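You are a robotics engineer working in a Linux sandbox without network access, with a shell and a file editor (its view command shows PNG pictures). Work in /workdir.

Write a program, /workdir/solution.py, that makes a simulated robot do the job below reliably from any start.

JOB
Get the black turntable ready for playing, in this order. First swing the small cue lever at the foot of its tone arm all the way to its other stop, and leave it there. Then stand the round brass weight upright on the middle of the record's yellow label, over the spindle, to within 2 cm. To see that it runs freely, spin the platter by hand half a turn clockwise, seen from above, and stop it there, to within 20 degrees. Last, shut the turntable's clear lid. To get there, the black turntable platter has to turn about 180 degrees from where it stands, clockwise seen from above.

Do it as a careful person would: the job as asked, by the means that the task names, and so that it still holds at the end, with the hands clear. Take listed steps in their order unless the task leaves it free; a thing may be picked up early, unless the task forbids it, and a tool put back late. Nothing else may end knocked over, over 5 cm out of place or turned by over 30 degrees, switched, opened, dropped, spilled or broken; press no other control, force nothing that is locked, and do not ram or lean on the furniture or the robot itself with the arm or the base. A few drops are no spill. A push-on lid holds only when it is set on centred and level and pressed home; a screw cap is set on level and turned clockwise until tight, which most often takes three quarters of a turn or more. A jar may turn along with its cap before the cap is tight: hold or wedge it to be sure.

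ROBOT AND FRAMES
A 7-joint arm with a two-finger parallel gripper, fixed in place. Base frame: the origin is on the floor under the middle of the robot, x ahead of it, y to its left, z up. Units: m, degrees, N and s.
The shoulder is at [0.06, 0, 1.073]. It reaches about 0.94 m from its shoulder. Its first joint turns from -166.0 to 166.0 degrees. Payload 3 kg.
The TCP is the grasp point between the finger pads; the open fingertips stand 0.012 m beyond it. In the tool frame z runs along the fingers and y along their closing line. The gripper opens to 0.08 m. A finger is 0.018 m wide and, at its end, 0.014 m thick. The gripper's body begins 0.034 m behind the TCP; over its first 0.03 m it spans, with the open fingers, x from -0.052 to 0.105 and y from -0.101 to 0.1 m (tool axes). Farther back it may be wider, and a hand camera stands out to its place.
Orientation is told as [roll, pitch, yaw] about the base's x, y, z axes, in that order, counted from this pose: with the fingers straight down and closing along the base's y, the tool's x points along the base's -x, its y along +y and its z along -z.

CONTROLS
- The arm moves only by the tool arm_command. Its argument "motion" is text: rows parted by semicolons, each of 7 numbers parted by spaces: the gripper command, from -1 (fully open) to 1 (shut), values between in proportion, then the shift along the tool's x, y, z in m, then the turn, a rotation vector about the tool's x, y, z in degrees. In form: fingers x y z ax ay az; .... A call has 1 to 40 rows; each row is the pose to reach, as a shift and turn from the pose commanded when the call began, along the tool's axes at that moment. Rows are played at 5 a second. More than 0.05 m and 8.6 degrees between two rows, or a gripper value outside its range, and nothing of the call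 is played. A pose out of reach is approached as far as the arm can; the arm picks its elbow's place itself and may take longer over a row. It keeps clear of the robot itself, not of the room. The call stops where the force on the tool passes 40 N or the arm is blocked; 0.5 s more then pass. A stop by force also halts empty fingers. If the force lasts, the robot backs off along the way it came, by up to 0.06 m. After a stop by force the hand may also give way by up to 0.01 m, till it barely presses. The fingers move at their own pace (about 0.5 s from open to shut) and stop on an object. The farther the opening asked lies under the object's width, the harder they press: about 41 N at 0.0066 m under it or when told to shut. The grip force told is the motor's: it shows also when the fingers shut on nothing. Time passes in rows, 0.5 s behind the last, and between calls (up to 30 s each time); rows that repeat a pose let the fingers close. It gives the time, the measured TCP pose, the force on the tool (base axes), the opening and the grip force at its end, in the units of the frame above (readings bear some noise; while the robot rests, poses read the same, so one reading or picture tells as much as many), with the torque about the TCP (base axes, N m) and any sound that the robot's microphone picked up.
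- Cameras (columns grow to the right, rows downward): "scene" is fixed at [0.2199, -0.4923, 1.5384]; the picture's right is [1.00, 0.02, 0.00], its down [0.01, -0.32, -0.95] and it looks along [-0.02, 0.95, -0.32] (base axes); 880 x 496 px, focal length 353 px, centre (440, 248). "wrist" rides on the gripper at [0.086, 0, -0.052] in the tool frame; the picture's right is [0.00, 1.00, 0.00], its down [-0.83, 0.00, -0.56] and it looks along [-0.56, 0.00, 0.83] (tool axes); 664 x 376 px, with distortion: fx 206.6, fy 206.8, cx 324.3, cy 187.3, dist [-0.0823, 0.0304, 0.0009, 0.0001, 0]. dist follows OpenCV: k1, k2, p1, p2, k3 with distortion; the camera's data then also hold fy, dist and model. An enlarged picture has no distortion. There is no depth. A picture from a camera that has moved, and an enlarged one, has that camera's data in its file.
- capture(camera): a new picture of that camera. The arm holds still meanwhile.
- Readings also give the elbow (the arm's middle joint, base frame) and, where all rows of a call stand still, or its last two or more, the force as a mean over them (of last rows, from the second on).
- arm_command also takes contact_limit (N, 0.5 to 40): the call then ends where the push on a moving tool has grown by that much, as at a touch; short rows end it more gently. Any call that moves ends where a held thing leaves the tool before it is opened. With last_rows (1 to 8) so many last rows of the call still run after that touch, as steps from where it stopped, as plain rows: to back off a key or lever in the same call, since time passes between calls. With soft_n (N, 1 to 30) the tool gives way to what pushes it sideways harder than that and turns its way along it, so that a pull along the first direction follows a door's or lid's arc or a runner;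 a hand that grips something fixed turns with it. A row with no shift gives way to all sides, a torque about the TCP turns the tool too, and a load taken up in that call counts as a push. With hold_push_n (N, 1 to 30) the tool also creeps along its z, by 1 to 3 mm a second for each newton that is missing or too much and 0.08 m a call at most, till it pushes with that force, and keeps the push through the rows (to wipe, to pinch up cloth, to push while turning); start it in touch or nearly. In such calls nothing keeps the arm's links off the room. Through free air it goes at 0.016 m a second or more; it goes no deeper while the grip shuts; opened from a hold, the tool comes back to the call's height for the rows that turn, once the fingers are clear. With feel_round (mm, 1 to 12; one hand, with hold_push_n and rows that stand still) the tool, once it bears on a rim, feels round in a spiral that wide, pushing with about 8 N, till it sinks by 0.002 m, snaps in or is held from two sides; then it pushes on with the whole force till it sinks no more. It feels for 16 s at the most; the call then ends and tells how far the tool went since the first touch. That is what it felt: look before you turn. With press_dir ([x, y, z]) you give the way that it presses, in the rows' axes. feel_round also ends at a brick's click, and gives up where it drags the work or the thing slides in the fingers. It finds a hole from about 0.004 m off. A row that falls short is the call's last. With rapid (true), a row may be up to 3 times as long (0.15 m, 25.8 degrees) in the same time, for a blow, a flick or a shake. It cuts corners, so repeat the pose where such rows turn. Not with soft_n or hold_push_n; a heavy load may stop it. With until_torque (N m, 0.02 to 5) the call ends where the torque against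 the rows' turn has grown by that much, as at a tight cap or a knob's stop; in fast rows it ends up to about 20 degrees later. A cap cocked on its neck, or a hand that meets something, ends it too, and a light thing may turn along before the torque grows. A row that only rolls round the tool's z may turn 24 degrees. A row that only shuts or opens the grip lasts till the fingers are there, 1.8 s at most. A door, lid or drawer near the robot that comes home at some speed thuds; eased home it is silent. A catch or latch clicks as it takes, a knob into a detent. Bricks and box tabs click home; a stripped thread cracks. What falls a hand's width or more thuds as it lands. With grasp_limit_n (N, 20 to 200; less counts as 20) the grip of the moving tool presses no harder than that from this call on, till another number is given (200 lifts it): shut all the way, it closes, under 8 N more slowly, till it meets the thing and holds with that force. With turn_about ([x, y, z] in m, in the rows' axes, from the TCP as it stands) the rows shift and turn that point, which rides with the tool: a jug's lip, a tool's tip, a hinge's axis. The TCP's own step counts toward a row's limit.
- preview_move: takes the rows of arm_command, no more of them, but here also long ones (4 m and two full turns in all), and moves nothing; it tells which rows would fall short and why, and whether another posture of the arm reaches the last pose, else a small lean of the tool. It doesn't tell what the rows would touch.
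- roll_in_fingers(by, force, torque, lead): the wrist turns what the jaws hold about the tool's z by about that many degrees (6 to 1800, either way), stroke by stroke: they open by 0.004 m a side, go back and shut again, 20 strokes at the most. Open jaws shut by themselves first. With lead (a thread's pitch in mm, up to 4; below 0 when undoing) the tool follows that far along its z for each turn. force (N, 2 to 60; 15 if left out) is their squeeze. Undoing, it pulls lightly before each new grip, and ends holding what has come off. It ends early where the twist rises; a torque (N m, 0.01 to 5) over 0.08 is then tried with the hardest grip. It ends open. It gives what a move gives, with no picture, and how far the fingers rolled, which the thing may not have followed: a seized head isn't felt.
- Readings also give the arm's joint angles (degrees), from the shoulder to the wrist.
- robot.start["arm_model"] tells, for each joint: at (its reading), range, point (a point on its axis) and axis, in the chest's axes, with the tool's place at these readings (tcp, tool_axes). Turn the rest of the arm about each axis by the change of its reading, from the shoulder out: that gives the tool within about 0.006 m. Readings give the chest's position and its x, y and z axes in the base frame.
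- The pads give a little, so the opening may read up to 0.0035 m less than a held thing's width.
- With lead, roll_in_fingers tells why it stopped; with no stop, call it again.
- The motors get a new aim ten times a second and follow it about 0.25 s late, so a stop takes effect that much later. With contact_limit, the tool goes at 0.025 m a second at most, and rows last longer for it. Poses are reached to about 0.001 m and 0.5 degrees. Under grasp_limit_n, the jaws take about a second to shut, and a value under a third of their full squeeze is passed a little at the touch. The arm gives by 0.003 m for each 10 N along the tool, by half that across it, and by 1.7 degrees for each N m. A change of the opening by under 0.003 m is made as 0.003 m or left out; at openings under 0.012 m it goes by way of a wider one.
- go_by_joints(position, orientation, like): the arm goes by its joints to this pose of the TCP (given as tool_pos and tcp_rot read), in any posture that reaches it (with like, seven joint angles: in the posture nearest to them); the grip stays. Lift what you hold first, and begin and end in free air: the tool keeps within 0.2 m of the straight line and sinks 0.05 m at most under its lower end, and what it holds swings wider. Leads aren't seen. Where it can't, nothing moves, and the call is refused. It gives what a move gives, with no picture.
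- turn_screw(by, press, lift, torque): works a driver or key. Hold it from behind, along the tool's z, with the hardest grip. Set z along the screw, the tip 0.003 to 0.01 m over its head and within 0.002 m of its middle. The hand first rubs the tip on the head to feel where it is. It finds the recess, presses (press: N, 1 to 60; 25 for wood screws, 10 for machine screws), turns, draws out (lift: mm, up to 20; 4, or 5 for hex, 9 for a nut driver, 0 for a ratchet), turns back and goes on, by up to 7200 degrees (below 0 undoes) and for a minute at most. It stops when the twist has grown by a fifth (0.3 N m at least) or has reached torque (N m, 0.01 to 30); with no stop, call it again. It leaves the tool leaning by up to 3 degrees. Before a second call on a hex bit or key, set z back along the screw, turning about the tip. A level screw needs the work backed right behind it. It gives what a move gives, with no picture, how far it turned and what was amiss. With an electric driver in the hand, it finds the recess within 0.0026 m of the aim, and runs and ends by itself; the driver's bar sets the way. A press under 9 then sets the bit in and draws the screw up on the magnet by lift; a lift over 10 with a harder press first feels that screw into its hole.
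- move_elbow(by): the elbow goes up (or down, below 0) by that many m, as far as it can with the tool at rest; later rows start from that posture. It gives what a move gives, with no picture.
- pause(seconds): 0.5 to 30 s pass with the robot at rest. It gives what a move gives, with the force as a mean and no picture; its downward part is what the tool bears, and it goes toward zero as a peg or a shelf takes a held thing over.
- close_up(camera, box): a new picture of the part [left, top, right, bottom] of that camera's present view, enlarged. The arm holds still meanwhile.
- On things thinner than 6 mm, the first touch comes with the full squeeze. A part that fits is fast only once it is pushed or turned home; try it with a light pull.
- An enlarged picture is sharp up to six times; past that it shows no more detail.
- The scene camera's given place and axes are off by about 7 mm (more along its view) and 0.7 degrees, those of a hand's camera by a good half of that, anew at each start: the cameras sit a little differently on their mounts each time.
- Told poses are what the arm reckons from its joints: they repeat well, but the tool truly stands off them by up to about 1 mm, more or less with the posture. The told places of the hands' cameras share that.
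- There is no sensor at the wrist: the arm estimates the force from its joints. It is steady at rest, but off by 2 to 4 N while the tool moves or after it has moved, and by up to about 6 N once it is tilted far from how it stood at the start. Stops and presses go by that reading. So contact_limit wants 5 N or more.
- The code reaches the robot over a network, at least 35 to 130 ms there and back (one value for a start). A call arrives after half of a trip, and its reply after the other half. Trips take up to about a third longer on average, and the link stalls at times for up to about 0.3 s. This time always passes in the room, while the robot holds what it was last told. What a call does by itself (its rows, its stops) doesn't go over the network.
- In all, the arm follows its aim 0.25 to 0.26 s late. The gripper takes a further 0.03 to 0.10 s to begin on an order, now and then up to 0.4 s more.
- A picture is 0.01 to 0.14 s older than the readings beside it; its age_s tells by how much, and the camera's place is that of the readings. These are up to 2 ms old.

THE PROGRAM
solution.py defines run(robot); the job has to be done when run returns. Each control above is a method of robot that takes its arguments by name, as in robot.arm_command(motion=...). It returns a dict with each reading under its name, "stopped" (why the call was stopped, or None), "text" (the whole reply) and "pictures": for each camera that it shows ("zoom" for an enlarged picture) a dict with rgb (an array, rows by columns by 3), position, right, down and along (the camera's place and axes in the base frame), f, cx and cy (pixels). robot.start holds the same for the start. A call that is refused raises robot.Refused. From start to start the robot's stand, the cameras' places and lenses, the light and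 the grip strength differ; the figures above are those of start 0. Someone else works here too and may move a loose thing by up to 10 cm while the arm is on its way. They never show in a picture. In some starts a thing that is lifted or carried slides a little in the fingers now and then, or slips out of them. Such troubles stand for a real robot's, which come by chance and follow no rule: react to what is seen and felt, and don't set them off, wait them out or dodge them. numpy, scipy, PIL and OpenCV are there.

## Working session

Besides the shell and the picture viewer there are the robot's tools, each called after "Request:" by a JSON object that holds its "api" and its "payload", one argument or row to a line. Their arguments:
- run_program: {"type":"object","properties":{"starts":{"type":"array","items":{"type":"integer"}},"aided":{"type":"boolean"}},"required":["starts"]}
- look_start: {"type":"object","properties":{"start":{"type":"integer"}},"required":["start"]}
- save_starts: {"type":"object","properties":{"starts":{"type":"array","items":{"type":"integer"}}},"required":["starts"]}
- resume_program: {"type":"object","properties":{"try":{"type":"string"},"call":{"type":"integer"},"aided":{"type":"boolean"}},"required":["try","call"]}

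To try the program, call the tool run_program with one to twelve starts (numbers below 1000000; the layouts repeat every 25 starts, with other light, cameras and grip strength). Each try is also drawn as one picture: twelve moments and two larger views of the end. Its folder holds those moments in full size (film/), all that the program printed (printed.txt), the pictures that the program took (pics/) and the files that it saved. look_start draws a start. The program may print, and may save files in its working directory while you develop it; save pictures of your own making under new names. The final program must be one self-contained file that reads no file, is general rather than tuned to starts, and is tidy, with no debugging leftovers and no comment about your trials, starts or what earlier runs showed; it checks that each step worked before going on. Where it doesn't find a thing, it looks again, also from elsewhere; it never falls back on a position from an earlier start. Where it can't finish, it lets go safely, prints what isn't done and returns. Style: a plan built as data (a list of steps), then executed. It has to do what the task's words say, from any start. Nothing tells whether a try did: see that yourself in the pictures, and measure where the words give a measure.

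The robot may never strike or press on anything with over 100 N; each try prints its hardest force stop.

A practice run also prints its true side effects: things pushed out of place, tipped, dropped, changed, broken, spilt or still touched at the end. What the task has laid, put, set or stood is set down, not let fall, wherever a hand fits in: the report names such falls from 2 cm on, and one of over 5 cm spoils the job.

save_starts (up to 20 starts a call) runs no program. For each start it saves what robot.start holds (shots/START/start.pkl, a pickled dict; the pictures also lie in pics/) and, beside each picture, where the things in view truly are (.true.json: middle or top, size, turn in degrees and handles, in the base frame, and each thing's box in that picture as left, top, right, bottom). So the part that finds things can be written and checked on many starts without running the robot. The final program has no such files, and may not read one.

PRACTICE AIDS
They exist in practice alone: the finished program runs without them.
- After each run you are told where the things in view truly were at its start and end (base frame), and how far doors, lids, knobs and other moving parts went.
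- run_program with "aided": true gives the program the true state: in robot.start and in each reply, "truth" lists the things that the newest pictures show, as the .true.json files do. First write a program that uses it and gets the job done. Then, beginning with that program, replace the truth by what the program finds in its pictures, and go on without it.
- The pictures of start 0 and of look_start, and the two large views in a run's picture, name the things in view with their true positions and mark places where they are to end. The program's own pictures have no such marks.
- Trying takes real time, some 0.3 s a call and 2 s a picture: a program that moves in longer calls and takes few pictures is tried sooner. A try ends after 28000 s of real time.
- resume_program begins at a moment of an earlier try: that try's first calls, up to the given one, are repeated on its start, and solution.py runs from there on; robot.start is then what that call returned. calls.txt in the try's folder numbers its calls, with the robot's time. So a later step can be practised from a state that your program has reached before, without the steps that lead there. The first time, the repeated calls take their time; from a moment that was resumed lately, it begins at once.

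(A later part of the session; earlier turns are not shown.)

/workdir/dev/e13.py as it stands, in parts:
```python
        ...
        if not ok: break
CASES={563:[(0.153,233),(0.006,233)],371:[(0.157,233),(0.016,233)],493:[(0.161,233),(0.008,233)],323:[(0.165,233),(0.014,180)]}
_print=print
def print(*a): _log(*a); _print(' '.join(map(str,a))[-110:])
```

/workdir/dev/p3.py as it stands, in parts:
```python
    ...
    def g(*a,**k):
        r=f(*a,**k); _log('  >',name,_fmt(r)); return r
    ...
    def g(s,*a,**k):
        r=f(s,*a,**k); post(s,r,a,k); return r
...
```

Request:
{"api": "run_program", "payload": {
  "starts": [101,0,1,2],
  "aided": true
}}

```text
start 101: the program crashed; ended at 3 s after 1 calls; force stops 0; side effects: none; picture: runs/026_start101/film.png
truly, at the start (base frame, m): brass weight middle [0.02, 0.496, 0.986], turned -45.0 degrees; middle of the black turntable's record top [0.237, 0.526, 0.996], turned -45.0 degrees; black turntable platter middle [0.237, 0.526, 0.981], turned to -0.0 degrees (shut 0.0, open 360.0); turntable lid middle [0.396, 0.614, 1.188], turned to 75.0 degrees (shut 0.0, open 75.0)
truly, at the end (base frame, m): black turntable cue lever middle [0.43, 0.393, 0.985], turned to -0.0 degrees (shut 0.0, open 50.0); brass weight middle [0.02, 0.496, 0.986], turned -45.0 degrees; middle of the black turntable's record top [0.237, 0.526, 0.996], turned -45.0 degrees; black turntable platter middle [0.237, 0.526, 0.981], turned to -0.0 degrees (shut 0.0, open 360.0); turntable lid middle [0.396, 0.614, 1.188], turned to 75.0 degrees (shut 0.0, open 75.0)
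truly, parts that move: black turntable platter turns from 0 (shut) to 360 (open) degrees: -0 at the start, -0 to -0 on the way, -0 at the end; turntable lid turns from 0 (shut) to 75 (open) degrees: 75 at the start, 75 to 75 on the way, 75 at the end; black turntable cue lever turns from 0 (shut) to 50 (open) degrees: -0 at the start, -0 to -0 on the way, -0 at the end
Traceback (most recent call last):
  File "solution.py", line 967, in run
    job.carry_out(plan[0])
    ~~~~~~~~~~~~~^^^^^^^^^
  File "solution.py", line 956, in g
    r=f(s,*a,**k); post(s,r,a,k); return r
  File "solution.py", line 660, in carry_out
    seen = step.look()
  File "solution.py", line 696, in look_for_turntable
    for view in self.outlooks():
                ~~~~~~~~~~~~~^^
  File "solution.py", line 711, in outlooks
    yield rig.face(bearing_of(rig.place - rig.shoulder))
          ~~~~~~~~^^^^^^^^^^^^^^^^^^^^^^^^^^^^^^^^^^^^^^
  File "solution.py", line 622, in face
    self.swing(self.shoulder + polar(0.4, bearing, 0.4), hand(yaw=bearing - 90))
    ~~~~~~~~~~^^^^^^^^^^^^^^^^^^^^^^^^^^^^^^^^^^^^^^^^^^^^^^^^^^^^^^^^^^^^^^^^^^
  File "solution.py", line 956, in g
    r=f(s,*a,**k); post(s,r,a,k); return r
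                   ~~~~^^^^^^^^^
  File "solution.py", line 959, in _state
    d=s.reading; _log('t%.1f'%d['t'],s.place*1e3,'F',d['force'],'w%.4f'%d['gripper_width'],'q',np.round(d['joint angles']).astype(int),{x:k[x] for x in k if x not in('hold','step')} or '',(d['stopped'] or '')[:70],d.get('heard') or '')
                 ~~~~^^^^^^^^^^^^^^^^^^^^^^^^^^^^^^^^^^^^^^^^^^^^^^^^^^^^^^^^^^^^^^^^^^^^^^^^^^^^^^^^^^^^^^^^^^^^^^^^^^^^^^^^^^^^^^^^^^^^^^^^^^^^^^^^^^^^^^^^^^^^^^^^^^^^^^^^^^^^^^^^^^^^^^^^^^^^^^^^^^^^^^^^^^^^^^^^^^^^^^^^^^^^^^^^^^^^^^
  File "solution.py", line 941, in _log
    def _log(*a): print(*a,file=_LOG); _LOG.flush()
                  ~~~~~^^^^^^^^^^^^^^
TypeError: print() got an unexpected keyword argument 'file'

start 0: the program crashed; ended at 2 s after 1 calls; force stops 0; side effects: none; picture: runs/026_start0/film.png
truly, at the start (base frame, m): brass weight middle [-0.015, 0.602, 0.986], turned -45.0 degrees; middle of the black turntable's record top [0.202, 0.632, 0.996], turned -45.0 degrees; black turntable platter middle [0.202, 0.632, 0.981], turned to -0.0 degrees (shut 0.0, open 360.0); turntable lid middle [0.361, 0.72, 1.188], turned to 75.0 degrees (shut 0.0, open 75.0)
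truly, at the end (base frame, m): brass weight middle [-0.015, 0.602, 0.986], turned -45.0 degrees; middle of the black turntable's record top [0.202, 0.632, 0.996], turned -45.0 degrees; black turntable platter middle [0.202, 0.632, 0.981], turned to -0.0 degrees (shut 0.0, open 360.0); turntable lid middle [0.361, 0.72, 1.188], turned to 75.0 degrees (shut 0.0, open 75.0)
truly, parts that move: black turntable platter turns from 0 (shut) to 360 (open) degrees: -0 at the start, -0 to -0 on the way, -0 at the end; turntable lid turns from 0 (shut) to 75 (open) degrees: 75 at the start, 75 to 75 on the way, 75 at the end
Traceback (most recent call last):
  File "solution.py", line 967, in run
    job.carry_out(plan[0])
    ~~~~~~~~~~~~~^^^^^^^^^
  File "solution.py", line 956, in g
    r=f(s,*a,**k); post(s,r,a,k); return r
  File "solution.py", line 660, in carry_out
    seen = step.look()
  File "solution.py", line 696, in look_for_turntable
    for view in self.outlooks():
                ~~~~~~~~~~~~~^^
  File "solution.py", line 711, in outlooks
    yield rig.face(bearing_of(rig.place - rig.shoulder))
          ~~~~~~~~^^^^^^^^^^^^^^^^^^^^^^^^^^^^^^^^^^^^^^
  File "solution.py", line 622, in face
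    self.swing(self.shoulder + polar(0.4, bearing, 0.4), hand(yaw=bearing - 90))
    ~~~~~~~~~~^^^^^^^^^^^^^^^^^^^^^^^^^^^^^^^^^^^^^^^^^^^^^^^^^^^^^^^^^^^^^^^^^^
  File "solution.py", line 956, in g
    r=f(s,*a,**k); post(s,r,a,k); return r
                   ~~~~^^^^^^^^^
  File "solution.py", line 959, in _state
    d=s.reading; _log('t%.1f'%d['t'],s.place*1e3,'F',d['force'],'w%.4f'%d['gripper_width'],'q',np.round(d['joint angles']).astype(int),{x:k[x] for x in k if x not in('hold','step')} or '',(d['stopped'] or '')[:70],d.get('heard') or '')
                 ~~~~^^^^^^^^^^^^^^^^^^^^^^^^^^^^^^^^^^^^^^^^^^^^^^^^^^^^^^^^^^^^^^^^^^^^^^^^^^^^^^^^^^^^^^^^^^^^^^^^^^^^^^^^^^^^^^^^^^^^^^^^^^^^^^^^^^^^^^^^^^^^^^^^^^^^^^^^^^^^^^^^^^^^^^^^^^^^^^^^^^^^^^^^^^^^^^^^^^^^^^^^^^^^^^^^^^^^^^
  File "solution.py", line 941, in _log
    def _log(*a): print(*a,file=_LOG); _LOG.flush()
                  ~~~~~^^^^^^^^^^^^^^
TypeError: print() got an unexpected keyword argument 'file'

start 1: the program crashed; ended at 2 s after 1 calls; force stops 0; side effects: none; picture: runs/026_start1/film.png
truly, at the start (base frame, m): brass weight middle [0.021, 0.496, 0.986], turned -45.0 degrees; middle of the black turntable's record top [0.238, 0.526, 0.996], turned -45.0 degrees; black turntable platter middle [0.238, 0.526, 0.981], turned to -0.0 degrees (shut 0.0, open 360.0); turntable lid middle [0.396, 0.614, 1.188], turned to 75.0 degrees (shut 0.0, open 75.0)
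truly, at the end (base frame, m): brass weight middle [0.021, 0.496, 0.986], turned -45.0 degrees; middle of the black turntable's record top [0.238, 0.526, 0.996], turned -45.0 degrees; black turntable platter middle [0.238, 0.526, 0.981], turned to -0.0 degrees (shut 0.0, open 360.0); turntable lid middle [0.396, 0.614, 1.188], turned to 75.0 degrees (shut 0.0, open 75.0)
truly, parts that move: black turntable platter turns from 0 (shut) to 360 (open) degrees: -0 at the start, -0 to -0 on the way, -0 at the end; turntable lid turns from 0 (shut) to 75 (open) degrees: 75 at the start, 75 to 75 on the way, 75 at the end
Traceback (most recent call last):
  File "solution.py", line 967, in run
    job.carry_out(plan[0])
    ~~~~~~~~~~~~~^^^^^^^^^
  File "solution.py", line 956, in g
    r=f(s,*a,**k); post(s,r,a,k); return r
  File "solution.py", line 660, in carry_out
    seen = step.look()
  File "solution.py", line 696, in look_for_turntable
    for view in self.outlooks():
                ~~~~~~~~~~~~~^^
  File "solution.py", line 711, in outlooks
    yield rig.face(bearing_of(rig.place - rig.shoulder))
          ~~~~~~~~^^^^^^^^^^^^^^^^^^^^^^^^^^^^^^^^^^^^^^
  File "solution.py", line 622, in face
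    self.swing(self.shoulder + polar(0.4, bearing, 0.4), hand(yaw=bearing - 90))
    ~~~~~~~~~~^^^^^^^^^^^^^^^^^^^^^^^^^^^^^^^^^^^^^^^^^^^^^^^^^^^^^^^^^^^^^^^^^^
  File "solution.py", line 956, in g
    r=f(s,*a,**k); post(s,r,a,k); return r
                   ~~~~^^^^^^^^^
  File "solution.py", line 959, in _state
    d=s.reading; _log('t%.1f'%d['t'],s.place*1e3,'F',d['force'],'w%.4f'%d['gripper_width'],'q',np.round(d['joint angles']).astype(int),{x:k[x] for x in k if x not in('hold','step')} or '',(d['stopped'] or '')[:70],d.get('heard') or '')
                 ~~~~^^^^^^^^^^^^^^^^^^^^^^^^^^^^^^^^^^^^^^^^^^^^^^^^^^^^^^^^^^^^^^^^^^^^^^^^^^^^^^^^^^^^^^^^^^^^^^^^^^^^^^^^^^^^^^^^^^^^^^^^^^^^^^^^^^^^^^^^^^^^^^^^^^^^^^^^^^^^^^^^^^^^^^^^^^^^^^^^^^^^^^^^^^^^^^^^^^^^^^^^^^^^^^^^^^^^^^
  File "solution.py", line 941, in _log
    def _log(*a): print(*a,file=_LOG); _LOG.flush()
                  ~~~~~^^^^^^^^^^^^^^
TypeError: print() got an unexpected keyword argument 'file'

start 2: the program crashed; ended at 2 s after 1 calls; force stops 0; side effects: none; picture: runs/026_start2/film.png
truly, at the start (base frame, m): brass weight middle [-0.015, 0.531, 0.986], turned -45.0 degrees; middle of the black turntable's record top [0.202, 0.561, 0.996], turned -45.0 degrees; black turntable platter middle [0.202, 0.561, 0.981], turned to -0.0 degrees (shut 0.0, open 360.0); turntable lid middle [0.361, 0.649, 1.188], turned to 75.0 degrees (shut 0.0, open 75.0)
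truly, at the end (base frame, m): brass weight middle [-0.015, 0.531, 0.986], turned -45.0 degrees; middle of the black turntable's record top [0.202, 0.561, 0.996], turned -45.0 degrees; black turntable platter middle [0.202, 0.561, 0.981], turned to -0.0 degrees (shut 0.0, open 360.0); turntable lid middle [0.361, 0.649, 1.188], turned to 75.0 degrees (shut 0.0, open 75.0)
truly, parts that move: black turntable platter turns from 0 (shut) to 360 (open) degrees: -0 at the start, -0 to -0 on the way, -0 at the end; turntable lid turns from 0 (shut) to 75 (open) degrees: 75 at the start, 75 to 75 on the way, 75 at the end
Traceback (most recent call last):
  File "solution.py", line 967, in run
    job.carry_out(plan[0])
    ~~~~~~~~~~~~~^^^^^^^^^
  File "solution.py", line 956, in g
    r=f(s,*a,**k); post(s,r,a,k); return r
  File "solution.py", line 660, in carry_out
    seen = step.look()
  File "solution.py", line 696, in look_for_turntable
    for view in self.outlooks():
                ~~~~~~~~~~~~~^^
  File "solution.py", line 711, in outlooks
    yield rig.face(bearing_of(rig.place - rig.shoulder))
          ~~~~~~~~^^^^^^^^^^^^^^^^^^^^^^^^^^^^^^^^^^^^^^
  File "solution.py", line 622, in face
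    self.swing(self.shoulder + polar(0.4, bearing, 0.4), hand(yaw=bearing - 90))
    ~~~~~~~~~~^^^^^^^^^^^^^^^^^^^^^^^^^^^^^^^^^^^^^^^^^^^^^^^^^^^^^^^^^^^^^^^^^^
  File "solution.py", line 956, in g
    r=f(s,*a,**k); post(s,r,a,k); return r
                   ~~~~^^^^^^^^^
  File "solution.py", line 959, in _state
    d=s.reading; _log('t%.1f'%d['t'],s.place*1e3,'F',d['force'],'w%.4f'%d['gripper_width'],'q',np.round(d['joint angles']).astype(int),{x:k[x] for x in k if x not in('hold','step')} or '',(d['stopped'] or '')[:70],d.get('heard') or '')
                 ~~~~^^^^^^^^^^^^^^^^^^^^^^^^^^^^^^^^^^^^^^^^^^^^^^^^^^^^^^^^^^^^^^^^^^^^^^^^^^^^^^^^^^^^^^^^^^^^^^^^^^^^^^^^^^^^^^^^^^^^^^^^^^^^^^^^^^^^^^^^^^^^^^^^^^^^^^^^^^^^^^^^^^^^^^^^^^^^^^^^^^^^^^^^^^^^^^^^^^^^^^^^^^^^^^^^^^^^^^
  File "solution.py", line 941, in _log
    def _log(*a): print(*a,file=_LOG); _LOG.flush()
                  ~~~~~^^^^^^^^^^^^^^
TypeError: print() got an unexpected keyword argument 'file'
```

```bash
cd /workdir && sed -i 's/^def _log(\*a): print(\*a,file=_LOG); _LOG.flush()/def _log(*a): _LOG.write(" ".join(map(str,a))+"\\n"); _LOG.flush()/' dev/p3.py && grep -n "def _log" dev/p3.py && cat dev/p1.py dev/p2.py dev/p3.py dev/e13.py > solution.py && mkdir -p /tmp/x && cd /tmp/x && python -c "
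import runpy; g=runpy.run_path('/workdir/solution.py'); g['print']('hello',1); print(open('log.txt').read())"
```

```text
7:def _log(*a): _LOG.write(" ".join(map(str,a))+"\n"); _LOG.flush()
hello 1
hello 1
```

Request:
{"api": "run_program", "payload": {
  "starts": [101,2],
  "aided": true
}}

```text
start 101: the program ran to its end; ended at 171 s after 134 calls; force stops 0; side effects: none; picture: runs/027_start101/film.png
truly, at the start (base frame, m): brass weight middle [0.02, 0.496, 0.986], turned -45.0 degrees; middle of the black turntable's record top [0.237, 0.526, 0.996], turned -45.0 degrees; black turntable platter middle [0.237, 0.526, 0.981], turned to -0.0 degrees (shut 0.0, open 360.0); turntable lid middle [0.396, 0.614, 1.188], turned to 75.0 degrees (shut 0.0, open 75.0)
truly, at the end (base frame, m): black turntable cue lever middle [0.43, 0.393, 0.985], turned to -0.0 degrees (shut 0.0, open 50.0); brass weight middle [0.237, 0.527, 1.016], turned -59.0 degrees; middle of the black turntable's record top [0.237, 0.526, 0.996], turned -45.0 degrees; black turntable platter middle [0.237, 0.526, 0.981], turned to 0.0 degrees (shut 0.0, open 360.0); turntable lid middle [0.396, 0.614, 1.188], turned to 75.0 degrees (shut 0.0, open 75.0); record middle [0.237, 0.526, 0.995], turned -45.0 degrees; black turntable middle [0.264, 0.482, 0.952], turned -45.0 degrees; black turntable arm tube middle [0.447, 0.452, 1.022], turned to -0.1 degrees (shut 0.0, open 14.0); black turntable tonearm middle [0.452, 0.458, 1.016], turned to 0.0 degrees (shut 0.0, open 51.0); black turntable speed key middle [0.237, 0.279, 0.98], slid to -0.0 (shut 0.0, open 0.002); black turntable start key middle [0.266, 0.25, 0.98], slid to -0.0 (shut 0.0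, open 0.002); stylus box lid middle [-0.02, 0.598, 0.916], turned to -0.0 degrees (shut 0.0, open 105.0); disc tray middle [0.117, 0.507, 0.726], slid to 0.0 (shut 0.0, open 0.15); disc player middle [0.265, 0.477, 0.698], turned -45.0 degrees
truly, parts that move: black turntable platter turns from 0 (shut) to 360 (open) degrees: -0 at the start, -0.6 to 0.4 on the way, 0 at the end; turntable lid turns from 0 (shut) to 75 (open) degrees: 75 at the start, 75 to 75 on the way, 75 at the end; black turntable cue lever turns from 0 (shut) to 50 (open) degrees: -0 at the start, -0 to -0 on the way, -0 at the end; black turntable speed key slides from 0 (shut) to 2 (open) mm: -0 at the start, -0 to -0 on the way, -0 at the end; black turntable start key slides from 0 (shut) to 2 (open) mm: -0 at the start, -0 to -0 on the way, -0 at the end; black turntable arm tube turns from 0 (shut) to 14 (open) degrees: -0.1 at the start, -0.1 to -0.1 on the way, -0.1 at the end; black turntable tonearm turns from 0 (shut) to 51 (open) degrees: -0 at the start, -0 to -0 on the way, 0 at the end; stylus box lid turns from 0 (shut) to 105 (open) degrees: -0 at the start, -0 to -0 on the way, -0 at the end
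DROP 0.153 233 ([-118, -161, -9], 90)
 -> True ([-1, 0, 19], 0)
DROP 0.006 233 ([-9, -15, 25], 18)
stand the weight over the spindle: the weight hangs askew in the fingers
 -> True ([-1, 0, 19], 0)

start 2: the program ran to its end; ended at 182 s after 135 calls; force stops 0; side effects: none; picture: runs/027_start2/film.png
truly, at the start (base frame, m): brass weight middle [-0.015, 0.531, 0.986], turned -45.0 degrees; middle of the black turntable's record top [0.202, 0.561, 0.996], turned -45.0 degrees; black turntable platter middle [0.202, 0.561, 0.981], turned to -0.0 degrees (shut 0.0, open 360.0); turntable lid middle [0.361, 0.649, 1.188], turned to 75.0 degrees (shut 0.0, open 75.0)
truly, at the end (base frame, m): black turntable cue lever middle [0.394, 0.428, 0.985], turned to -0.0 degrees (shut 0.0, open 50.0); brass weight middle [0.202, 0.562, 1.016], turned -58.0 degrees; middle of the black turntable's record top [0.202, 0.561, 0.996], turned -48.0 degrees; black turntable platter middle [0.202, 0.561, 0.981], turned to 3.3 degrees (shut 0.0, open 360.0); turntable lid middle [0.361, 0.649, 1.188], turned to 75.0 degrees (shut 0.0, open 75.0); record middle [0.202, 0.561, 0.995], turned -48.0 degrees; black turntable middle [0.228, 0.517, 0.952], turned -45.0 degrees; black turntable arm tube middle [0.411, 0.488, 1.022], turned to -0.1 degrees (shut 0.0, open 14.0); black turntable tonearm middle [0.416, 0.493, 1.016], turned to 0.0 degrees (shut 0.0, open 51.0); black turntable speed key middle [0.202, 0.314, 0.98], slid to -0.0 (shut 0.0, open 0.002); black turntable start key middle [0.231, 0.286, 0.98], slid to -0.0 (shut 0.0, open 0.002); stylus box lid middle [-0.055, 0.634, 0.916], turned to -0.0 degrees (shut 0.0, open 105.0);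 disc tray middle [0.082, 0.542, 0.726], slid to 0.0 (shut 0.0, open 0.15); disc player middle [0.23, 0.513, 0.698], turned -45.0 degrees
truly, parts that move: black turntable platter turns from 0 (shut) to 360 (open) degrees: -0 at the start, -1 to 3.5 on the way, 3.3 at the end; turntable lid turns from 0 (shut) to 75 (open) degrees: 75 at the start, 75 to 75 on the way, 75 at the end; black turntable speed key slides from 0 (shut) to 2 (open) mm: -0 at the start, -0 to -0 on the way, -0 at the end; black turntable start key slides from 0 (shut) to 2 (open) mm: -0 at the start, -0 to -0 on the way, -0 at the end; black turntable arm tube turns from 0 (shut) to 14 (open) degrees: -0.1 at the start, -0.1 to -0.1 on the way, -0.1 at the end; black turntable tonearm turns from 0 (shut) to 51 (open) degrees: -0 at the start, -0 to -0 on the way, 0 at the end; stylus box lid turns from 0 (shut) to 105 (open) degrees: -0 at the start, -0 to -0 on the way, -0 at the end; disc tray slides from 0 (shut) to 150 (open) mm: 0 at the start, 0 to 0 on the way, 0 at the end
DROP 0.165 233 ([-117, -160, -9], 90)
 -> True ([-1, 1, 19], 0)
DROP 0.014 180 ([-20, 2, 24], 17)
stand the weight over the spindle: the weight hangs askew in the fingers
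 -> True ([-1, 1, 19], 0)
```

```bash
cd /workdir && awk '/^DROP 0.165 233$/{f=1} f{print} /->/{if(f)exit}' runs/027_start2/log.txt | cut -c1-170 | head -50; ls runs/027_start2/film
```

```text
DROP 0.165 233
t44.5 [  39.8 -170.2  224.2] F [0.0, 0.3, 0.6] w0.0794 q [ 72 -26   9 123   4  83  34]   
pic 13
  > spot_weight [-112. -163.   -9.]
t46.8 [-112.  -162.9   64.1] F [-0.9, -1.2, 2.2] w0.0794 q [ 70  -3  26 123   1  59  84]   
pic 14
  > find_weight W([-105.9 -143.8   -9.2],[-28.8 -49.2])
t48.7 [-116.6 -161.9   63.9] F [-0.8, 0.0, 1.6] w0.0794 q [ 70  -2  26 123   2  60  86]   
pic 15
  > find_weight W([-105.9 -144.    -8.7],[-28.8 -49.2])
t55.4 [-116.1 -162.4   63.6] F [0.0, -1.9, -0.2] w0.0794 q [ 76   1  34 124 -50  70 -61]   
t56.4 [-117.3 -161.9   31.8] F [0.6, -0.7, -0.3] w0.0794 q [ 75   4  34 125 -52  68 -57]   
t58.8 [-116.6 -161.3   -8.9] F [0.3, -0.2, 0.4] w0.0794 q [ 82   8  27 126 -55  66 -52] {'contact_limit': 8}  
t60.7 [-116.6 -161.4   -8.8] F [0.2, 0.6, 0.4] w0.0426 q [ 82   8  27 126 -55  66 -52]   
t62.3 [-116.3 -161.9   30.1] F [0.9, 0.0, -4.4] w0.0426 q [ 81   4  28 125 -52  68 -57]   
t65.5 [-70.  -97.1  38.2] F [-0.8, -0.4, -4.4] w0.0426 q [  66    4   18  118   14   64 -118]   
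t67.2 [-70.7 -96.9  28.1] F [-0.3, 0.8, -2.0] w0.0426 q [  66    5   18  119   14   62 -118] {'contact_limit': 6} stopped in row 6: the force on the tool changed by as mu
  probe early -0.8
t68.9 [-70.5 -97.1  28.1] F [-1.7, -0.4, 0.8] w0.0802 q [  66    5   18  119   14   62 -118]   
t70.1 [-69.9 -97.6 100. ] F [0.1, -0.2, -0.9] w0.0802 q [  65    1   18  113   14   72 -117]   
t74.7 [  39.4 -169.   224.9] F [-0.4, -1.1, 0.5] w0.0802 q [ 47 -30  28 122  14  85  25]   
pic 16
  > spot_weight [-58. -85.  21.]
t78.0 [-57.2 -85.2  93. ] F [-0.9, -0.9, 0.1] w0.0802 q [ 51  -2  35 118   1  64  74]   
pic 17
  > find_weight W([-58.4 -84.   -0.1],[-1.  0.])
t79.6 [-58.5 -83.9  94.4] F [-0.3, -1.1, -1.0] w0.0802 q [ 50  -2  35 117   1  64  75]   
pic 18
  > find_weight W([-59.  -84.   -0.5],[0. 0.])
t81.2 [-59.  -83.8  60.3] F [-1.4, -0.7, 1.0] w0.0802 q [ 51   0  35 120   0  59  76]   
t83.6 [-59.5 -84.2  20.6] F [0.2, 0.4, 1.0] w0.0802 q [ 51   3  35 123  -2  54  78] {'contact_limit': 8}  
t85.2 [-59.5 -84.1  20.6] F [-0.7, 0.5, 2.0] w0.0429 q [ 51   4  35 123  -2  54  78]   
t86.2 [-59.4 -84.7  30. ] F [-0.7, -0.9, -3.2] w0.0429 q [ 51   3  35 123  -2  55  77]   
pic 19
  > find_held_weight W([-58.1 -84.3   9.2],[-0.1 -0.3])
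t89.0 [-1.1  0.4 37. ] F [0.1, 0.0, -4.1] w0.0429 q [ 46   8  31 115  -5  58  70]   
pic 20
  > find_held_weight W([ 0.1  1.1 16. ],[-0.1 -0.3])
t90.6 [-0.8 -0.5 35.9] F [0.1, -0.7, -3.2] w0.0429 q [ 46   8  31 115  -5  58  70]   
t92.9 [-1.4 -0.4 20.5] F [-0.3, 0.3, -2.3] w0.0429 q [ 46  10  31 116  -6  56  70] {'contact_limit': 6} stopped in row 8: the force on the tool changed by as much as was 
  probe early -0.5
t94.5 [-1.  -1.3 20.5] F [-1.0, 0.3, 1.3] w0.0798 q [ 46  10  31 116  -6  56  70]   
t95.7 [ -0.9  -1.5 100.2] F [-0.8, 0.2, 0.7] w0.0798 q [ 46   5  31 110  -2  66  68]   
t97.7 [  39.6 -169.7  224.2] F [-1.2, -0.7, -0.2] w0.0798 q [ 51 -29  25 123  12  84  27]   
pic 21
  > spot_weight [ 0. -1. 21.]
t101.4 [-0.2 -1.2 93.9] F [-1.7, -0.1, -0.1] w0.0798 q [ 62   4  14 110  -1  66  32]   
pic 22
  > find_weight W([ 0.1  0.3 -0.5],[-1. -1.])
t103.2 [ 0.2 -0.  93.6] F [-1.7, 0.4, 0.1] w0.0798 q [ 62   5  14 110  -1  66  32]   
00_0s.png
01_12s.png
02_32s.png
03_44s.png
04_67s.png
05_80s.png
06_96s.png
07_107s.png
08_127s.png
09_143s.png
10_169s.png
11_182s.png
```

View /workdir/runs/027_start2/film.png

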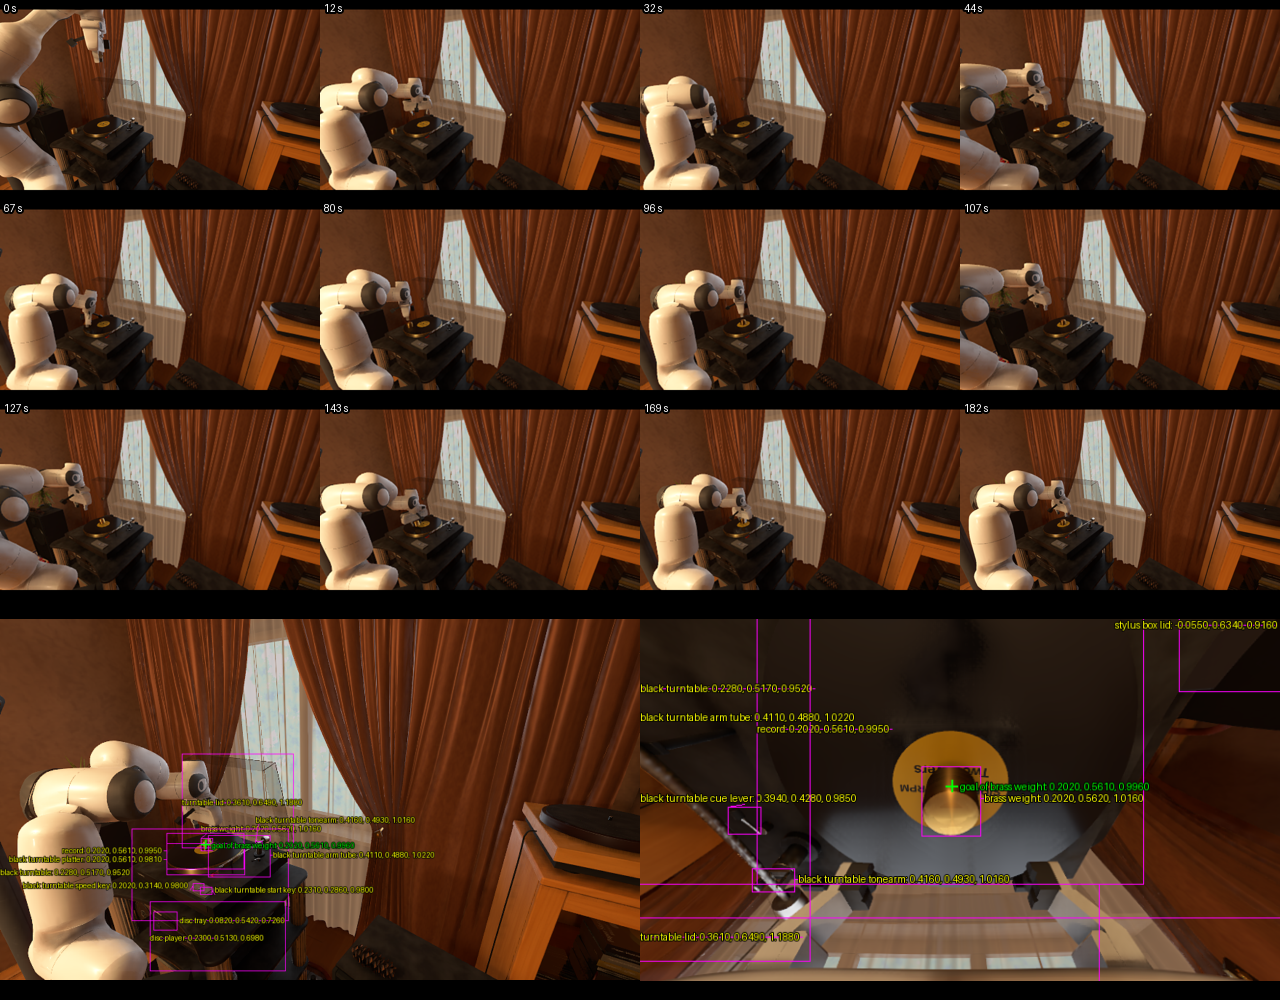

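```bash
cd /workdir && sed -i 's/323:\[(0.165,233),(0.014,180)\]}/323:[(0.165,233),(0.014,180)],670:[(0.173,233),(0.008,60)],234:[(0.148,233),(0.005,130)]}/' dev/e13.py && grep CASES= dev/e13.py && cat dev/p1.py dev/p2.py dev/p3.py dev/e13.py > solution.py
```

```text
CASES={563:[(0.153,233),(0.006,233)],371:[(0.157,233),(0.016,233)],493:[(0.161,233),(0.008,233)],323:[(0.165,233),(0.014,180)],670:[(0.173,233),(0.008,60)],234:[(0.148,233),(0.005,130)]}
```

Request:
{"api": "run_program", "payload": {
  "starts": [0,1,5,6],
  "aided": true
}}

```text
start 0: the program ran to its end; ended at 202 s after 143 calls; force stops 0; side effects: none; picture: runs/028_start0/film.png
truly, at the start (base frame, m): brass weight middle [-0.015, 0.602, 0.986], turned -45.0 degrees; middle of the black turntable's record top [0.202, 0.632, 0.996], turned -45.0 degrees; black turntable platter middle [0.202, 0.632, 0.981], turned to -0.0 degrees (shut 0.0, open 360.0); turntable lid middle [0.361, 0.72, 1.188], turned to 75.0 degrees (shut 0.0, open 75.0)
truly, at the end (base frame, m): black turntable cue lever middle [0.394, 0.499, 0.985], turned to -0.0 degrees (shut 0.0, open 50.0); brass weight middle [0.202, 0.633, 1.016], turned -42.0 degrees; middle of the black turntable's record top [0.202, 0.632, 0.996], turned -45.0 degrees; black turntable platter middle [0.202, 0.632, 0.981], turned to 0.2 degrees (shut 0.0, open 360.0); turntable lid middle [0.361, 0.72, 1.188], turned to 75.0 degrees (shut 0.0, open 75.0); record middle [0.202, 0.632, 0.995], turned -45.0 degrees; black turntable middle [0.228, 0.588, 0.952], turned -45.0 degrees; black turntable arm tube middle [0.411, 0.558, 1.022], turned to -0.1 degrees (shut 0.0, open 14.0); black turntable tonearm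 middle [0.416, 0.564, 1.016], turned to 0.0 degrees (shut 0.0, open 51.0); black turntable speed key middle [0.202, 0.385, 0.98], slid to -0.0 (shut 0.0, open 0.002); black turntable start key middle [0.231, 0.356, 0.98], slid to -0.0 (shut 0.0, open 0.002); stylus box lid middle [-0.055, 0.704, 0.916], turned to -0.0 degrees (shut 0.0, open 105.0); disc player middle [0.23, 0.583, 0.698], turned -45.0 degrees
truly, parts that move: black turntable platter turns from 0 (shut) to 360 (open) degrees: -0 at the start, -0.2 to 0.5 on the way, 0.2 at the end; turntable lid turns from 0 (shut) to 75 (open) degrees: 75 at the start, 75 to 75 on the way, 75 at the end; black turntable speed key slides from 0 (shut) to 2 (open) mm: -0 at the start, -0 to -0 on the way, -0 at the end; black turntable start key slides from 0 (shut) to 2 (open) mm: -0 at the start, -0 to -0 on the way, -0 at the end; black turntable arm tube turns from 0 (shut) to 14 (open) degrees: -0.1 at the start, -0.1 to -0.1 on the way, -0.1 at the end; black turntable tonearm turns from 0 (shut) to 51 (open) degrees: -0 at the start, -0 to -0 on the way, 0 at the end; stylus box lid turns from 0 (shut) to 105 (open) degrees: -0 at the start, -0 to -0 on the way, -0 at the end; disc tray slides from 0 (shut) to 150 (open) mm: 0 at the start, 0 to 0 on the way, 0 at the end
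DROP 0.157 233 ([-127, -167, -9], 90)
 -> True ([-1, -1, 19], 0)
DROP 0.016 233 ([-14, -20, 24], 15)
stand the weight over the spindle: the weight hangs askew in the fingers
 -> True ([-1, -1, 19], 0)

start 1: the program ran to its end; ended at 296 s after 230 calls; force stops 0; side effects: record weight tipped; record weight on the floor; picture: runs/028_start1/film.png
truly, at the start (base frame, m): brass weight middle [0.021, 0.496, 0.986], turned -45.0 degrees; middle of the black turntable's record top [0.238, 0.526, 0.996], turned -45.0 degrees; black turntable platter middle [0.238, 0.526, 0.981], turned to -0.0 degrees (shut 0.0, open 360.0); turntable lid middle [0.396, 0.614, 1.188], turned to 75.0 degrees (shut 0.0, open 75.0)
truly, at the end (base frame, m): middle of the black turntable's record top [0.238, 0.526, 0.996], turned -46.0 degrees; black turntable platter middle [0.238, 0.526, 0.981], turned to 0.9 degrees (shut 0.0, open 360.0); turntable lid middle [0.396, 0.614, 1.188], turned to 75.0 degrees (shut 0.0, open 75.0); stylus box lid middle [-0.02, 0.598, 0.916], turned to -0.0 degrees (shut 0.0, open 105.0); record middle [0.238, 0.526, 0.995], turned -46.0 degrees; black turntable middle [0.264, 0.482, 0.952], turned -45.0 degrees; black turntable speed key middle [0.238, 0.279, 0.98], slid to -0.0 (shut 0.0, open 0.002); disc tray middle [0.118, 0.507, 0.726], slid to 0.0 (shut 0.0, open 0.15); black turntable start key middle [0.266, 0.25, 0.98], slid to -0.0 (shut 0.0, open 0.002)
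truly, parts that move: black turntable platter turns from 0 (shut) to 360 (open) degrees: -0 at the start, -0 to 0.9 on the way, 0.9 at the end; turntable lid turns from 0 (shut) to 75 (open) degrees: 75 at the start, 75 to 75 on the way, 75 at the end; black turntable speed key slides from 0 (shut) to 2 (open) mm: -0 at the start, -0 to -0 on the way, -0 at the end; black turntable start key slides from 0 (shut) to 2 (open) mm: -0 at the start, -0 to -0 on the way, -0 at the end; black turntable arm tube turns from 0 (shut) to 14 (open) degrees: -0.1 at the start, -0.1 to -0.1 on the way, -0.1 at the end; black turntable tonearm turns from 0 (shut) to 51 (open) degrees: -0 at the start, -0 to -0 on the way, 0 at the end; stylus box lid turns from 0 (shut) to 105 (open) degrees: -0 at the start, -0 to -0 on the way, -0 at the end; disc tray slides from 0 (shut) to 150 (open) mm: 0 at the start, 0 to 0 on the way, 0 at the end
DROP 0.161 233 []
stand the weight over the spindle: the weight was not seen keeping still
stand the weight over the spindle: the weight was not seen keeping still
stand the weight over the spindle: the weight was not found
stand the weight over the spindle: the weight was not seen keeping still
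stand the weight over the spindle: the weight was not seen keeping still
stand the weight over the spindle: the weight was not seen keeping still
stand the weight over the spindle: the weight was not seen keeping still
stand the weight over the spindle: the weight was not found
stand the weight over the spindle: the weight was not found
stand the weight over the spindle: the weight was not seen keeping still
stand the weight over the spindle: the weight was not seen keeping still
 -> False []

start 5: the program ran to its end; ended at 170 s after 133 calls; force stops 0; side effects: none; picture: runs/028_start5/film.png
truly, at the start (base frame, m): brass weight middle [-0.015, 0.531, 0.986], turned -45.0 degrees; middle of the black turntable's record top [0.202, 0.561, 0.996], turned -45.0 degrees; black turntable platter middle [0.202, 0.561, 0.981], turned to -0.0 degrees (shut 0.0, open 360.0); turntable lid middle [0.361, 0.649, 1.188], turned to 75.0 degrees (shut 0.0, open 75.0)
truly, at the end (base frame, m): black turntable cue lever middle [0.394, 0.428, 0.985], turned to -0.0 degrees (shut 0.0, open 50.0); brass weight middle [0.202, 0.561, 1.016], turned -90.0 degrees; middle of the black turntable's record top [0.202, 0.561, 0.996], turned -45.0 degrees; black turntable platter middle [0.202, 0.561, 0.981], turned to -0.3 degrees (shut 0.0, open 360.0); turntable lid middle [0.361, 0.649, 1.188], turned to 75.0 degrees (shut 0.0, open 75.0); record middle [0.203, 0.562, 0.995], turned -45.0 degrees; black turntable middle [0.228, 0.517, 0.952], turned -45.0 degrees; black turntable arm tube middle [0.411, 0.488, 1.022], turned to -0.1 degrees (shut 0.0, open 14.0); black turntable tonearm middle [0.416, 0.493, 1.016], turned to 0.0 degrees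 (shut 0.0, open 51.0); black turntable speed key middle [0.202, 0.314, 0.98], slid to -0.0 (shut 0.0, open 0.002); black turntable start key middle [0.231, 0.286, 0.98], slid to -0.0 (shut 0.0, open 0.002); stylus box lid middle [-0.055, 0.634, 0.916], turned to -0.0 degrees (shut 0.0, open 105.0); stylus box middle [-0.054, 0.634, 0.899], turned -45.0 degrees; disc tray middle [0.082, 0.542, 0.726], slid to 0.0 (shut 0.0, open 0.15); disc player middle [0.23, 0.513, 0.698], turned -45.0 degrees
truly, parts that move: black turntable platter turns from 0 (shut) to 360 (open) degrees: -0 at the start, -1.6 to -0 on the way, -0.3 at the end; turntable lid turns from 0 (shut) to 75 (open) degrees: 75 at the start, 75 to 75 on the way, 75 at the end; black turntable speed key slides from 0 (shut) to 2 (open) mm: -0 at the start, -0 to -0 on the way, -0 at the end; black turntable start key slides from 0 (shut) to 2 (open) mm: -0 at the start, -0 to -0 on the way, -0 at the end; black turntable arm tube turns from 0 (shut) to 14 (open) degrees: -0.1 at the start, -0.1 to -0.1 on the way, -0.1 at the end; black turntable tonearm turns from 0 (shut) to 51 (open) degrees: -0 at the start, -0 to -0 on the way, 0 at the end; stylus box lid turns from 0 (shut) to 105 (open) degrees: -0 at the start, -0 to -0 on the way, -0 at the end; disc tray slides from 0 (shut) to 150 (open) mm: 0 at the start, 0 to 0 on the way, 0 at the end
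DROP 0.173 233 ([-136, -172, -8], 90)
 -> True ([-1, 0, 20], 0)
DROP 0.008 60 ([9, 11, 26], 19)
stand the weight over the spindle: the weight hangs askew in the fingers
 -> True ([-1, -1, 20], 0)

start 6: the program ran to its end; ended at 176 s after 138 calls; force stops 0; side effects: none; picture: runs/028_start6/film.png
truly, at the start (base frame, m): brass weight middle [-0.015, 0.602, 0.986], turned -45.0 degrees; middle of the black turntable's record top [0.202, 0.632, 0.996], turned -45.0 degrees; black turntable platter middle [0.202, 0.632, 0.981], turned to -0.0 degrees (shut 0.0, open 360.0); turntable lid middle [0.361, 0.72, 1.188], turned to 75.0 degrees (shut 0.0, open 75.0)
truly, at the end (base frame, m): black turntable cue lever middle [0.394, 0.499, 0.985], turned to -0.0 degrees (shut 0.0, open 50.0); brass weight middle [0.202, 0.633, 1.016], turned -85.0 degrees; middle of the black turntable's record top [0.202, 0.632, 0.996], turned -46.0 degrees; black turntable platter middle [0.202, 0.632, 0.981], turned to 1.1 degrees (shut 0.0, open 360.0); turntable lid middle [0.361, 0.72, 1.188], turned to 75.0 degrees (shut 0.0, open 75.0); record middle [0.202, 0.632, 0.995], turned -46.0 degrees; black turntable middle [0.228, 0.588, 0.952], turned -45.0 degrees; black turntable arm tube middle [0.411, 0.558, 1.022], turned to -0.1 degrees (shut 0.0, open 14.0); black turntable tonearm middle [0.416, 0.564, 1.016], turned to 0.0 degrees (shut 0.0, open 51.0); black turntable speed key middle [0.202, 0.385, 0.98], slid to -0.0 (shut 0.0, open 0.002); black turntable start key middle [0.231, 0.356, 0.98], slid to -0.0 (shut 0.0, open 0.002); stylus box lid middle [-0.055, 0.704, 0.916], turned to -0.0 degrees (shut 0.0, open 105.0); disc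 tray middle [0.082, 0.613, 0.726], slid to 0.0 (shut 0.0, open 0.15); disc player middle [0.23, 0.583, 0.698], turned -45.0 degrees
truly, parts that move: black turntable platter turns from 0 (shut) to 360 (open) degrees: -0 at the start, -0.4 to 1.3 on the way, 1.1 at the end; turntable lid turns from 0 (shut) to 75 (open) degrees: 75 at the start, 75 to 75 on the way, 75 at the end; black turntable speed key slides from 0 (shut) to 2 (open) mm: -0 at the start, -0 to -0 on the way, -0 at the end; black turntable start key slides from 0 (shut) to 2 (open) mm: -0 at the start, -0 to -0 on the way, -0 at the end; black turntable arm tube turns from 0 (shut) to 14 (open) degrees: -0.1 at the start, -0.1 to -0.1 on the way, -0.1 at the end; black turntable tonearm turns from 0 (shut) to 51 (open) degrees: -0 at the start, -0 to -0 on the way, 0 at the end; stylus box lid turns from 0 (shut) to 105 (open) degrees: -0 at the start, -0 to -0 on the way, -0 at the end; disc tray slides from 0 (shut) to 150 (open) mm: 0 at the start, 0 to 0 on the way, 0 at the end
DROP 0.148 233 ([-123, -163, -9], 90)
 -> True ([-1, -1, 19], 0)
DROP 0.005 130 ([-11, 13, 25], 18)
stand the weight over the spindle: the weight hangs askew in the fingers
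 -> True ([-1, 0, 19], 0)
```

```bash
cd /workdir && grep -n -B4 -A4 "stopped in row.*40\|force on the tool passed\|passed" runs/020_start128/log.txt | cut -c1-190 | head -40; for r in 021 022 023; do echo == $r; tail -n 14 runs/${r}_start128/printed.txt | cut -c1-170; done; cat dev/e10.py | head -30
```

```text
47-pic 14
48-  > find_weight W([-132.  -175.7  -29.5],[0. 0.])
49-t44.5 [-132.4 -176.7   31.5] F [0.7, 2.3, 1.3] w0.0800 q [ 54  17  46 109 -14  60  99]   
50-t46.9 [-131.3 -175.9   -8.4] F [-1.3, 0.5, 1.7] w0.0800 q [ 56  20  45 112 -17  55 100] {'contact_limit': 8}  
51:t47.8 [-131.2 -175.7   -8.3] F [-1.0, 1.8, 1.3] w0.0438 q [ 56  20  45 112 -17  55 101]  stopped in row 1: the force on the tool passed its limit at 42 N (the  
52:t48.5 [-131.4 -175.9   -8.4] F [-0.2, 0.6, -1.8] w0.0423 q [ 56  20  45 112 -17  55 101]  stopped in row 1: the force on the tool passed its limit at 50 N (the  
53-t49.7 [-131.9 -175.3   -7.6] F [-0.3, -0.2, -1.0] w0.0421 q [ 56  20  45 111 -17  55 101]   
54-t50.8 [-131.8 -175.5   -7.6] F [-0.2, -0.8, -0.9] w0.0421 q [ 56  20  44 111 -17  55 101] {'contact_limit': 6} stopped in row 3: the force on the tool changed by as much as was aske 
55-  probe early 1.4
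56-t52.4 [-131.8 -175.5   -7.6] F [-0.5, -0.3, -2.0] w0.0800 q [ 56  20  44 111 -17  55 101]   
== 021
46.9 [-0.0157, 0.6003, 0.9883] [0.2, -0.2, 8.2] 0.08
{} 47.8 [-0.0155, 0.6003, 0.9884] [-1.0, 1.8, 1.3] [-0.31, -0.02, 0.02] 0.0438 6.2 stopped in row 1: the force on the tool passed its limit at 42 N (the readings a
{} 49.3 [-0.0156, 0.6006, 0.9888] [-0.1, 0.0, 0.8] [-0.03, 0.12, 0.14] 0.08 0.1 
{} 50.9 [-0.0156, 0.6006, 0.9888] [0.2, -1.2, 1.7] [0.0, 0.05, 0.1] 0.0424 36.6 
{} 52.5 [-0.0156, 0.6006, 0.9888] [0.0, -0.2, 1.0] [-0.01, 0.13, 0.13] 0.08 0.0 
{} 54.3 [-0.0156, 0.6005, 0.9888] [-0.3, 0.3, 1.0] [-0.03, 0.07, 0.14] 0.0424 36.8 
{} 56.1 [-0.0156, 0.6005, 0.9888] [0.0, -0.1, 1.0] [-0.02, 0.13, 0.13] 0.08 0.1 
{} 57.7 [-0.0155, 0.6005, 0.9888] [-0.6, 0.3, 1.4] [-0.08, 0.1, 0.12] 0.0424 37.3 
{} 59.3 [-0.0156, 0.6005, 0.9888] [0.0, -0.1, 1.2] [-0.02, 0.13, 0.13] 0.08 0.1 
== 022
{'grasp_limit_n': 45} 61.1 [0.0, 0.2, 0.7] [-0.25, -0.03, 0.02] 0.0423 37.3 
{'grasp_limit_n': 45} 65.6 [0.7, 0.5, -0.6] [-0.07, 0.14, 0.06] 0.0423 37.2 
{'grasp_limit_n': 45} 70.6 [-0.1, 1.5, 0.1] [-0.16, -0.01, -0.15] 0.0423 35.8 
{'grasp_limit_n': 45} 74.6 [-0.2, 1.5, 1.8] [-0.3, -0.2, -0.11] 0.0424 36.9  the force on the tool passed its limit at 40 N
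{'grasp_limit_n': 45} 79.2 [-1.0, -0.8, -0.2] [-0.12, -0.19, -0.02] 0.0423 37.2 
{'grasp_limit_n': 45} 82.9 [-0.7, -0.2, 1.8] [-0.19, -0.12, 0.03] 0.0424 36.9  the force on the tool passed its limit at 58 N
{'grasp_limit_n': 200} 87.5 [-0.9, -0.2, 0.7] [-0.13, -0.18, -0.02] 0.0424 37.0 
{'grasp_limit_n': 200} 92.1 [1.7, 1.6, -0.3] [-0.21, 0.21, 0.11] 0.0424 36.8 
{'grasp_limit_n': 200} 96.6 [-0.8, 1.9, -0.2] [-0.26, -0.16, 0.1] 0.0423 37.2 
{'grasp_limit_n': 200} 101.2 [-2.6, 1.5, -0.7] [-0.19, -0.05, 0.13] 0.0423 36.8 
{'grasp_limit_n': 200} 105.8 [-1.7, 1.1, 0.9] [-0.27, -0.03, 0.0] 0.0423 36.9 
{'grasp_limit_n': 200} 110.3 [-0.8, 1.5, 1.3] [-0.28, 0.07, -0.03] 0.0423 36.5 
{'grasp_limit_n': 200} 114.9 [-0.2, -0.8, 0.1] [-0.05, 0.06, 0.01] 0.0423 36.9 
{'grasp_limit_n': 200} 119.5 [1.2, 0.2, 0.9] [0.0, 0.19, 0.06] 0.0424 37.2 
== 023
ramp - - - - - - - - - - - - - - 40 N - - 40 N - - - - - - - - - - - - - 40 N 40 N 0.0424 9.0 1.6999999999999886
lim 41 N - - - - 46 N - - 40 N - - - - - - - - - - - - - - - - - - - - - - - - 0.0424 18.7 3.400000000000034
plain - - - - - - - - - - - - - - - - - - - - - - - - - - - - - - - - - 0.0424 36.7 1.6000000000000227
def run(robot):
    rows=lambda g,y=0,n=4:'; '.join(['%g 0 %g 0 0 0 0'%(g,y)]*n)
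    g=lambda w:1-w/0.04
    def ramp(): return robot.arm_command(motion='; '.join(rows(g(w),0,1) for w in (0.052,0.049,0.046,0.043,0.040,0.037))+'; '+rows(1,0,2))
    def lim(): return robot.arm_command(motion=rows(1),grasp_limit_n=20)
    def plain(): return robot.arm_command(motion=rows(1))
    for f in (ramp,lim,plain):
        out=[]
        for i,y in enumerate([0,0.002,-0.002,0.003,-0.003,0.0015,-0.0015,0.005,-0.005,0.001,-0.001]*3):
            if f is not ramp or i: robot.arm_command(motion=rows(-1,0,2),grasp_limit_n=200); t=robot.arm_command(motion=rows(-1,y,2))['t']
            d=f(); out.append(d['stopped'].split('limit at ')[1][:4] if d['stopped'] else '-')
        print(f.__name__,*out,d['gripper_width'],d['grip_force'],d['t']-t)
    robot.arm_command(motion=rows(-1,0,2))
```

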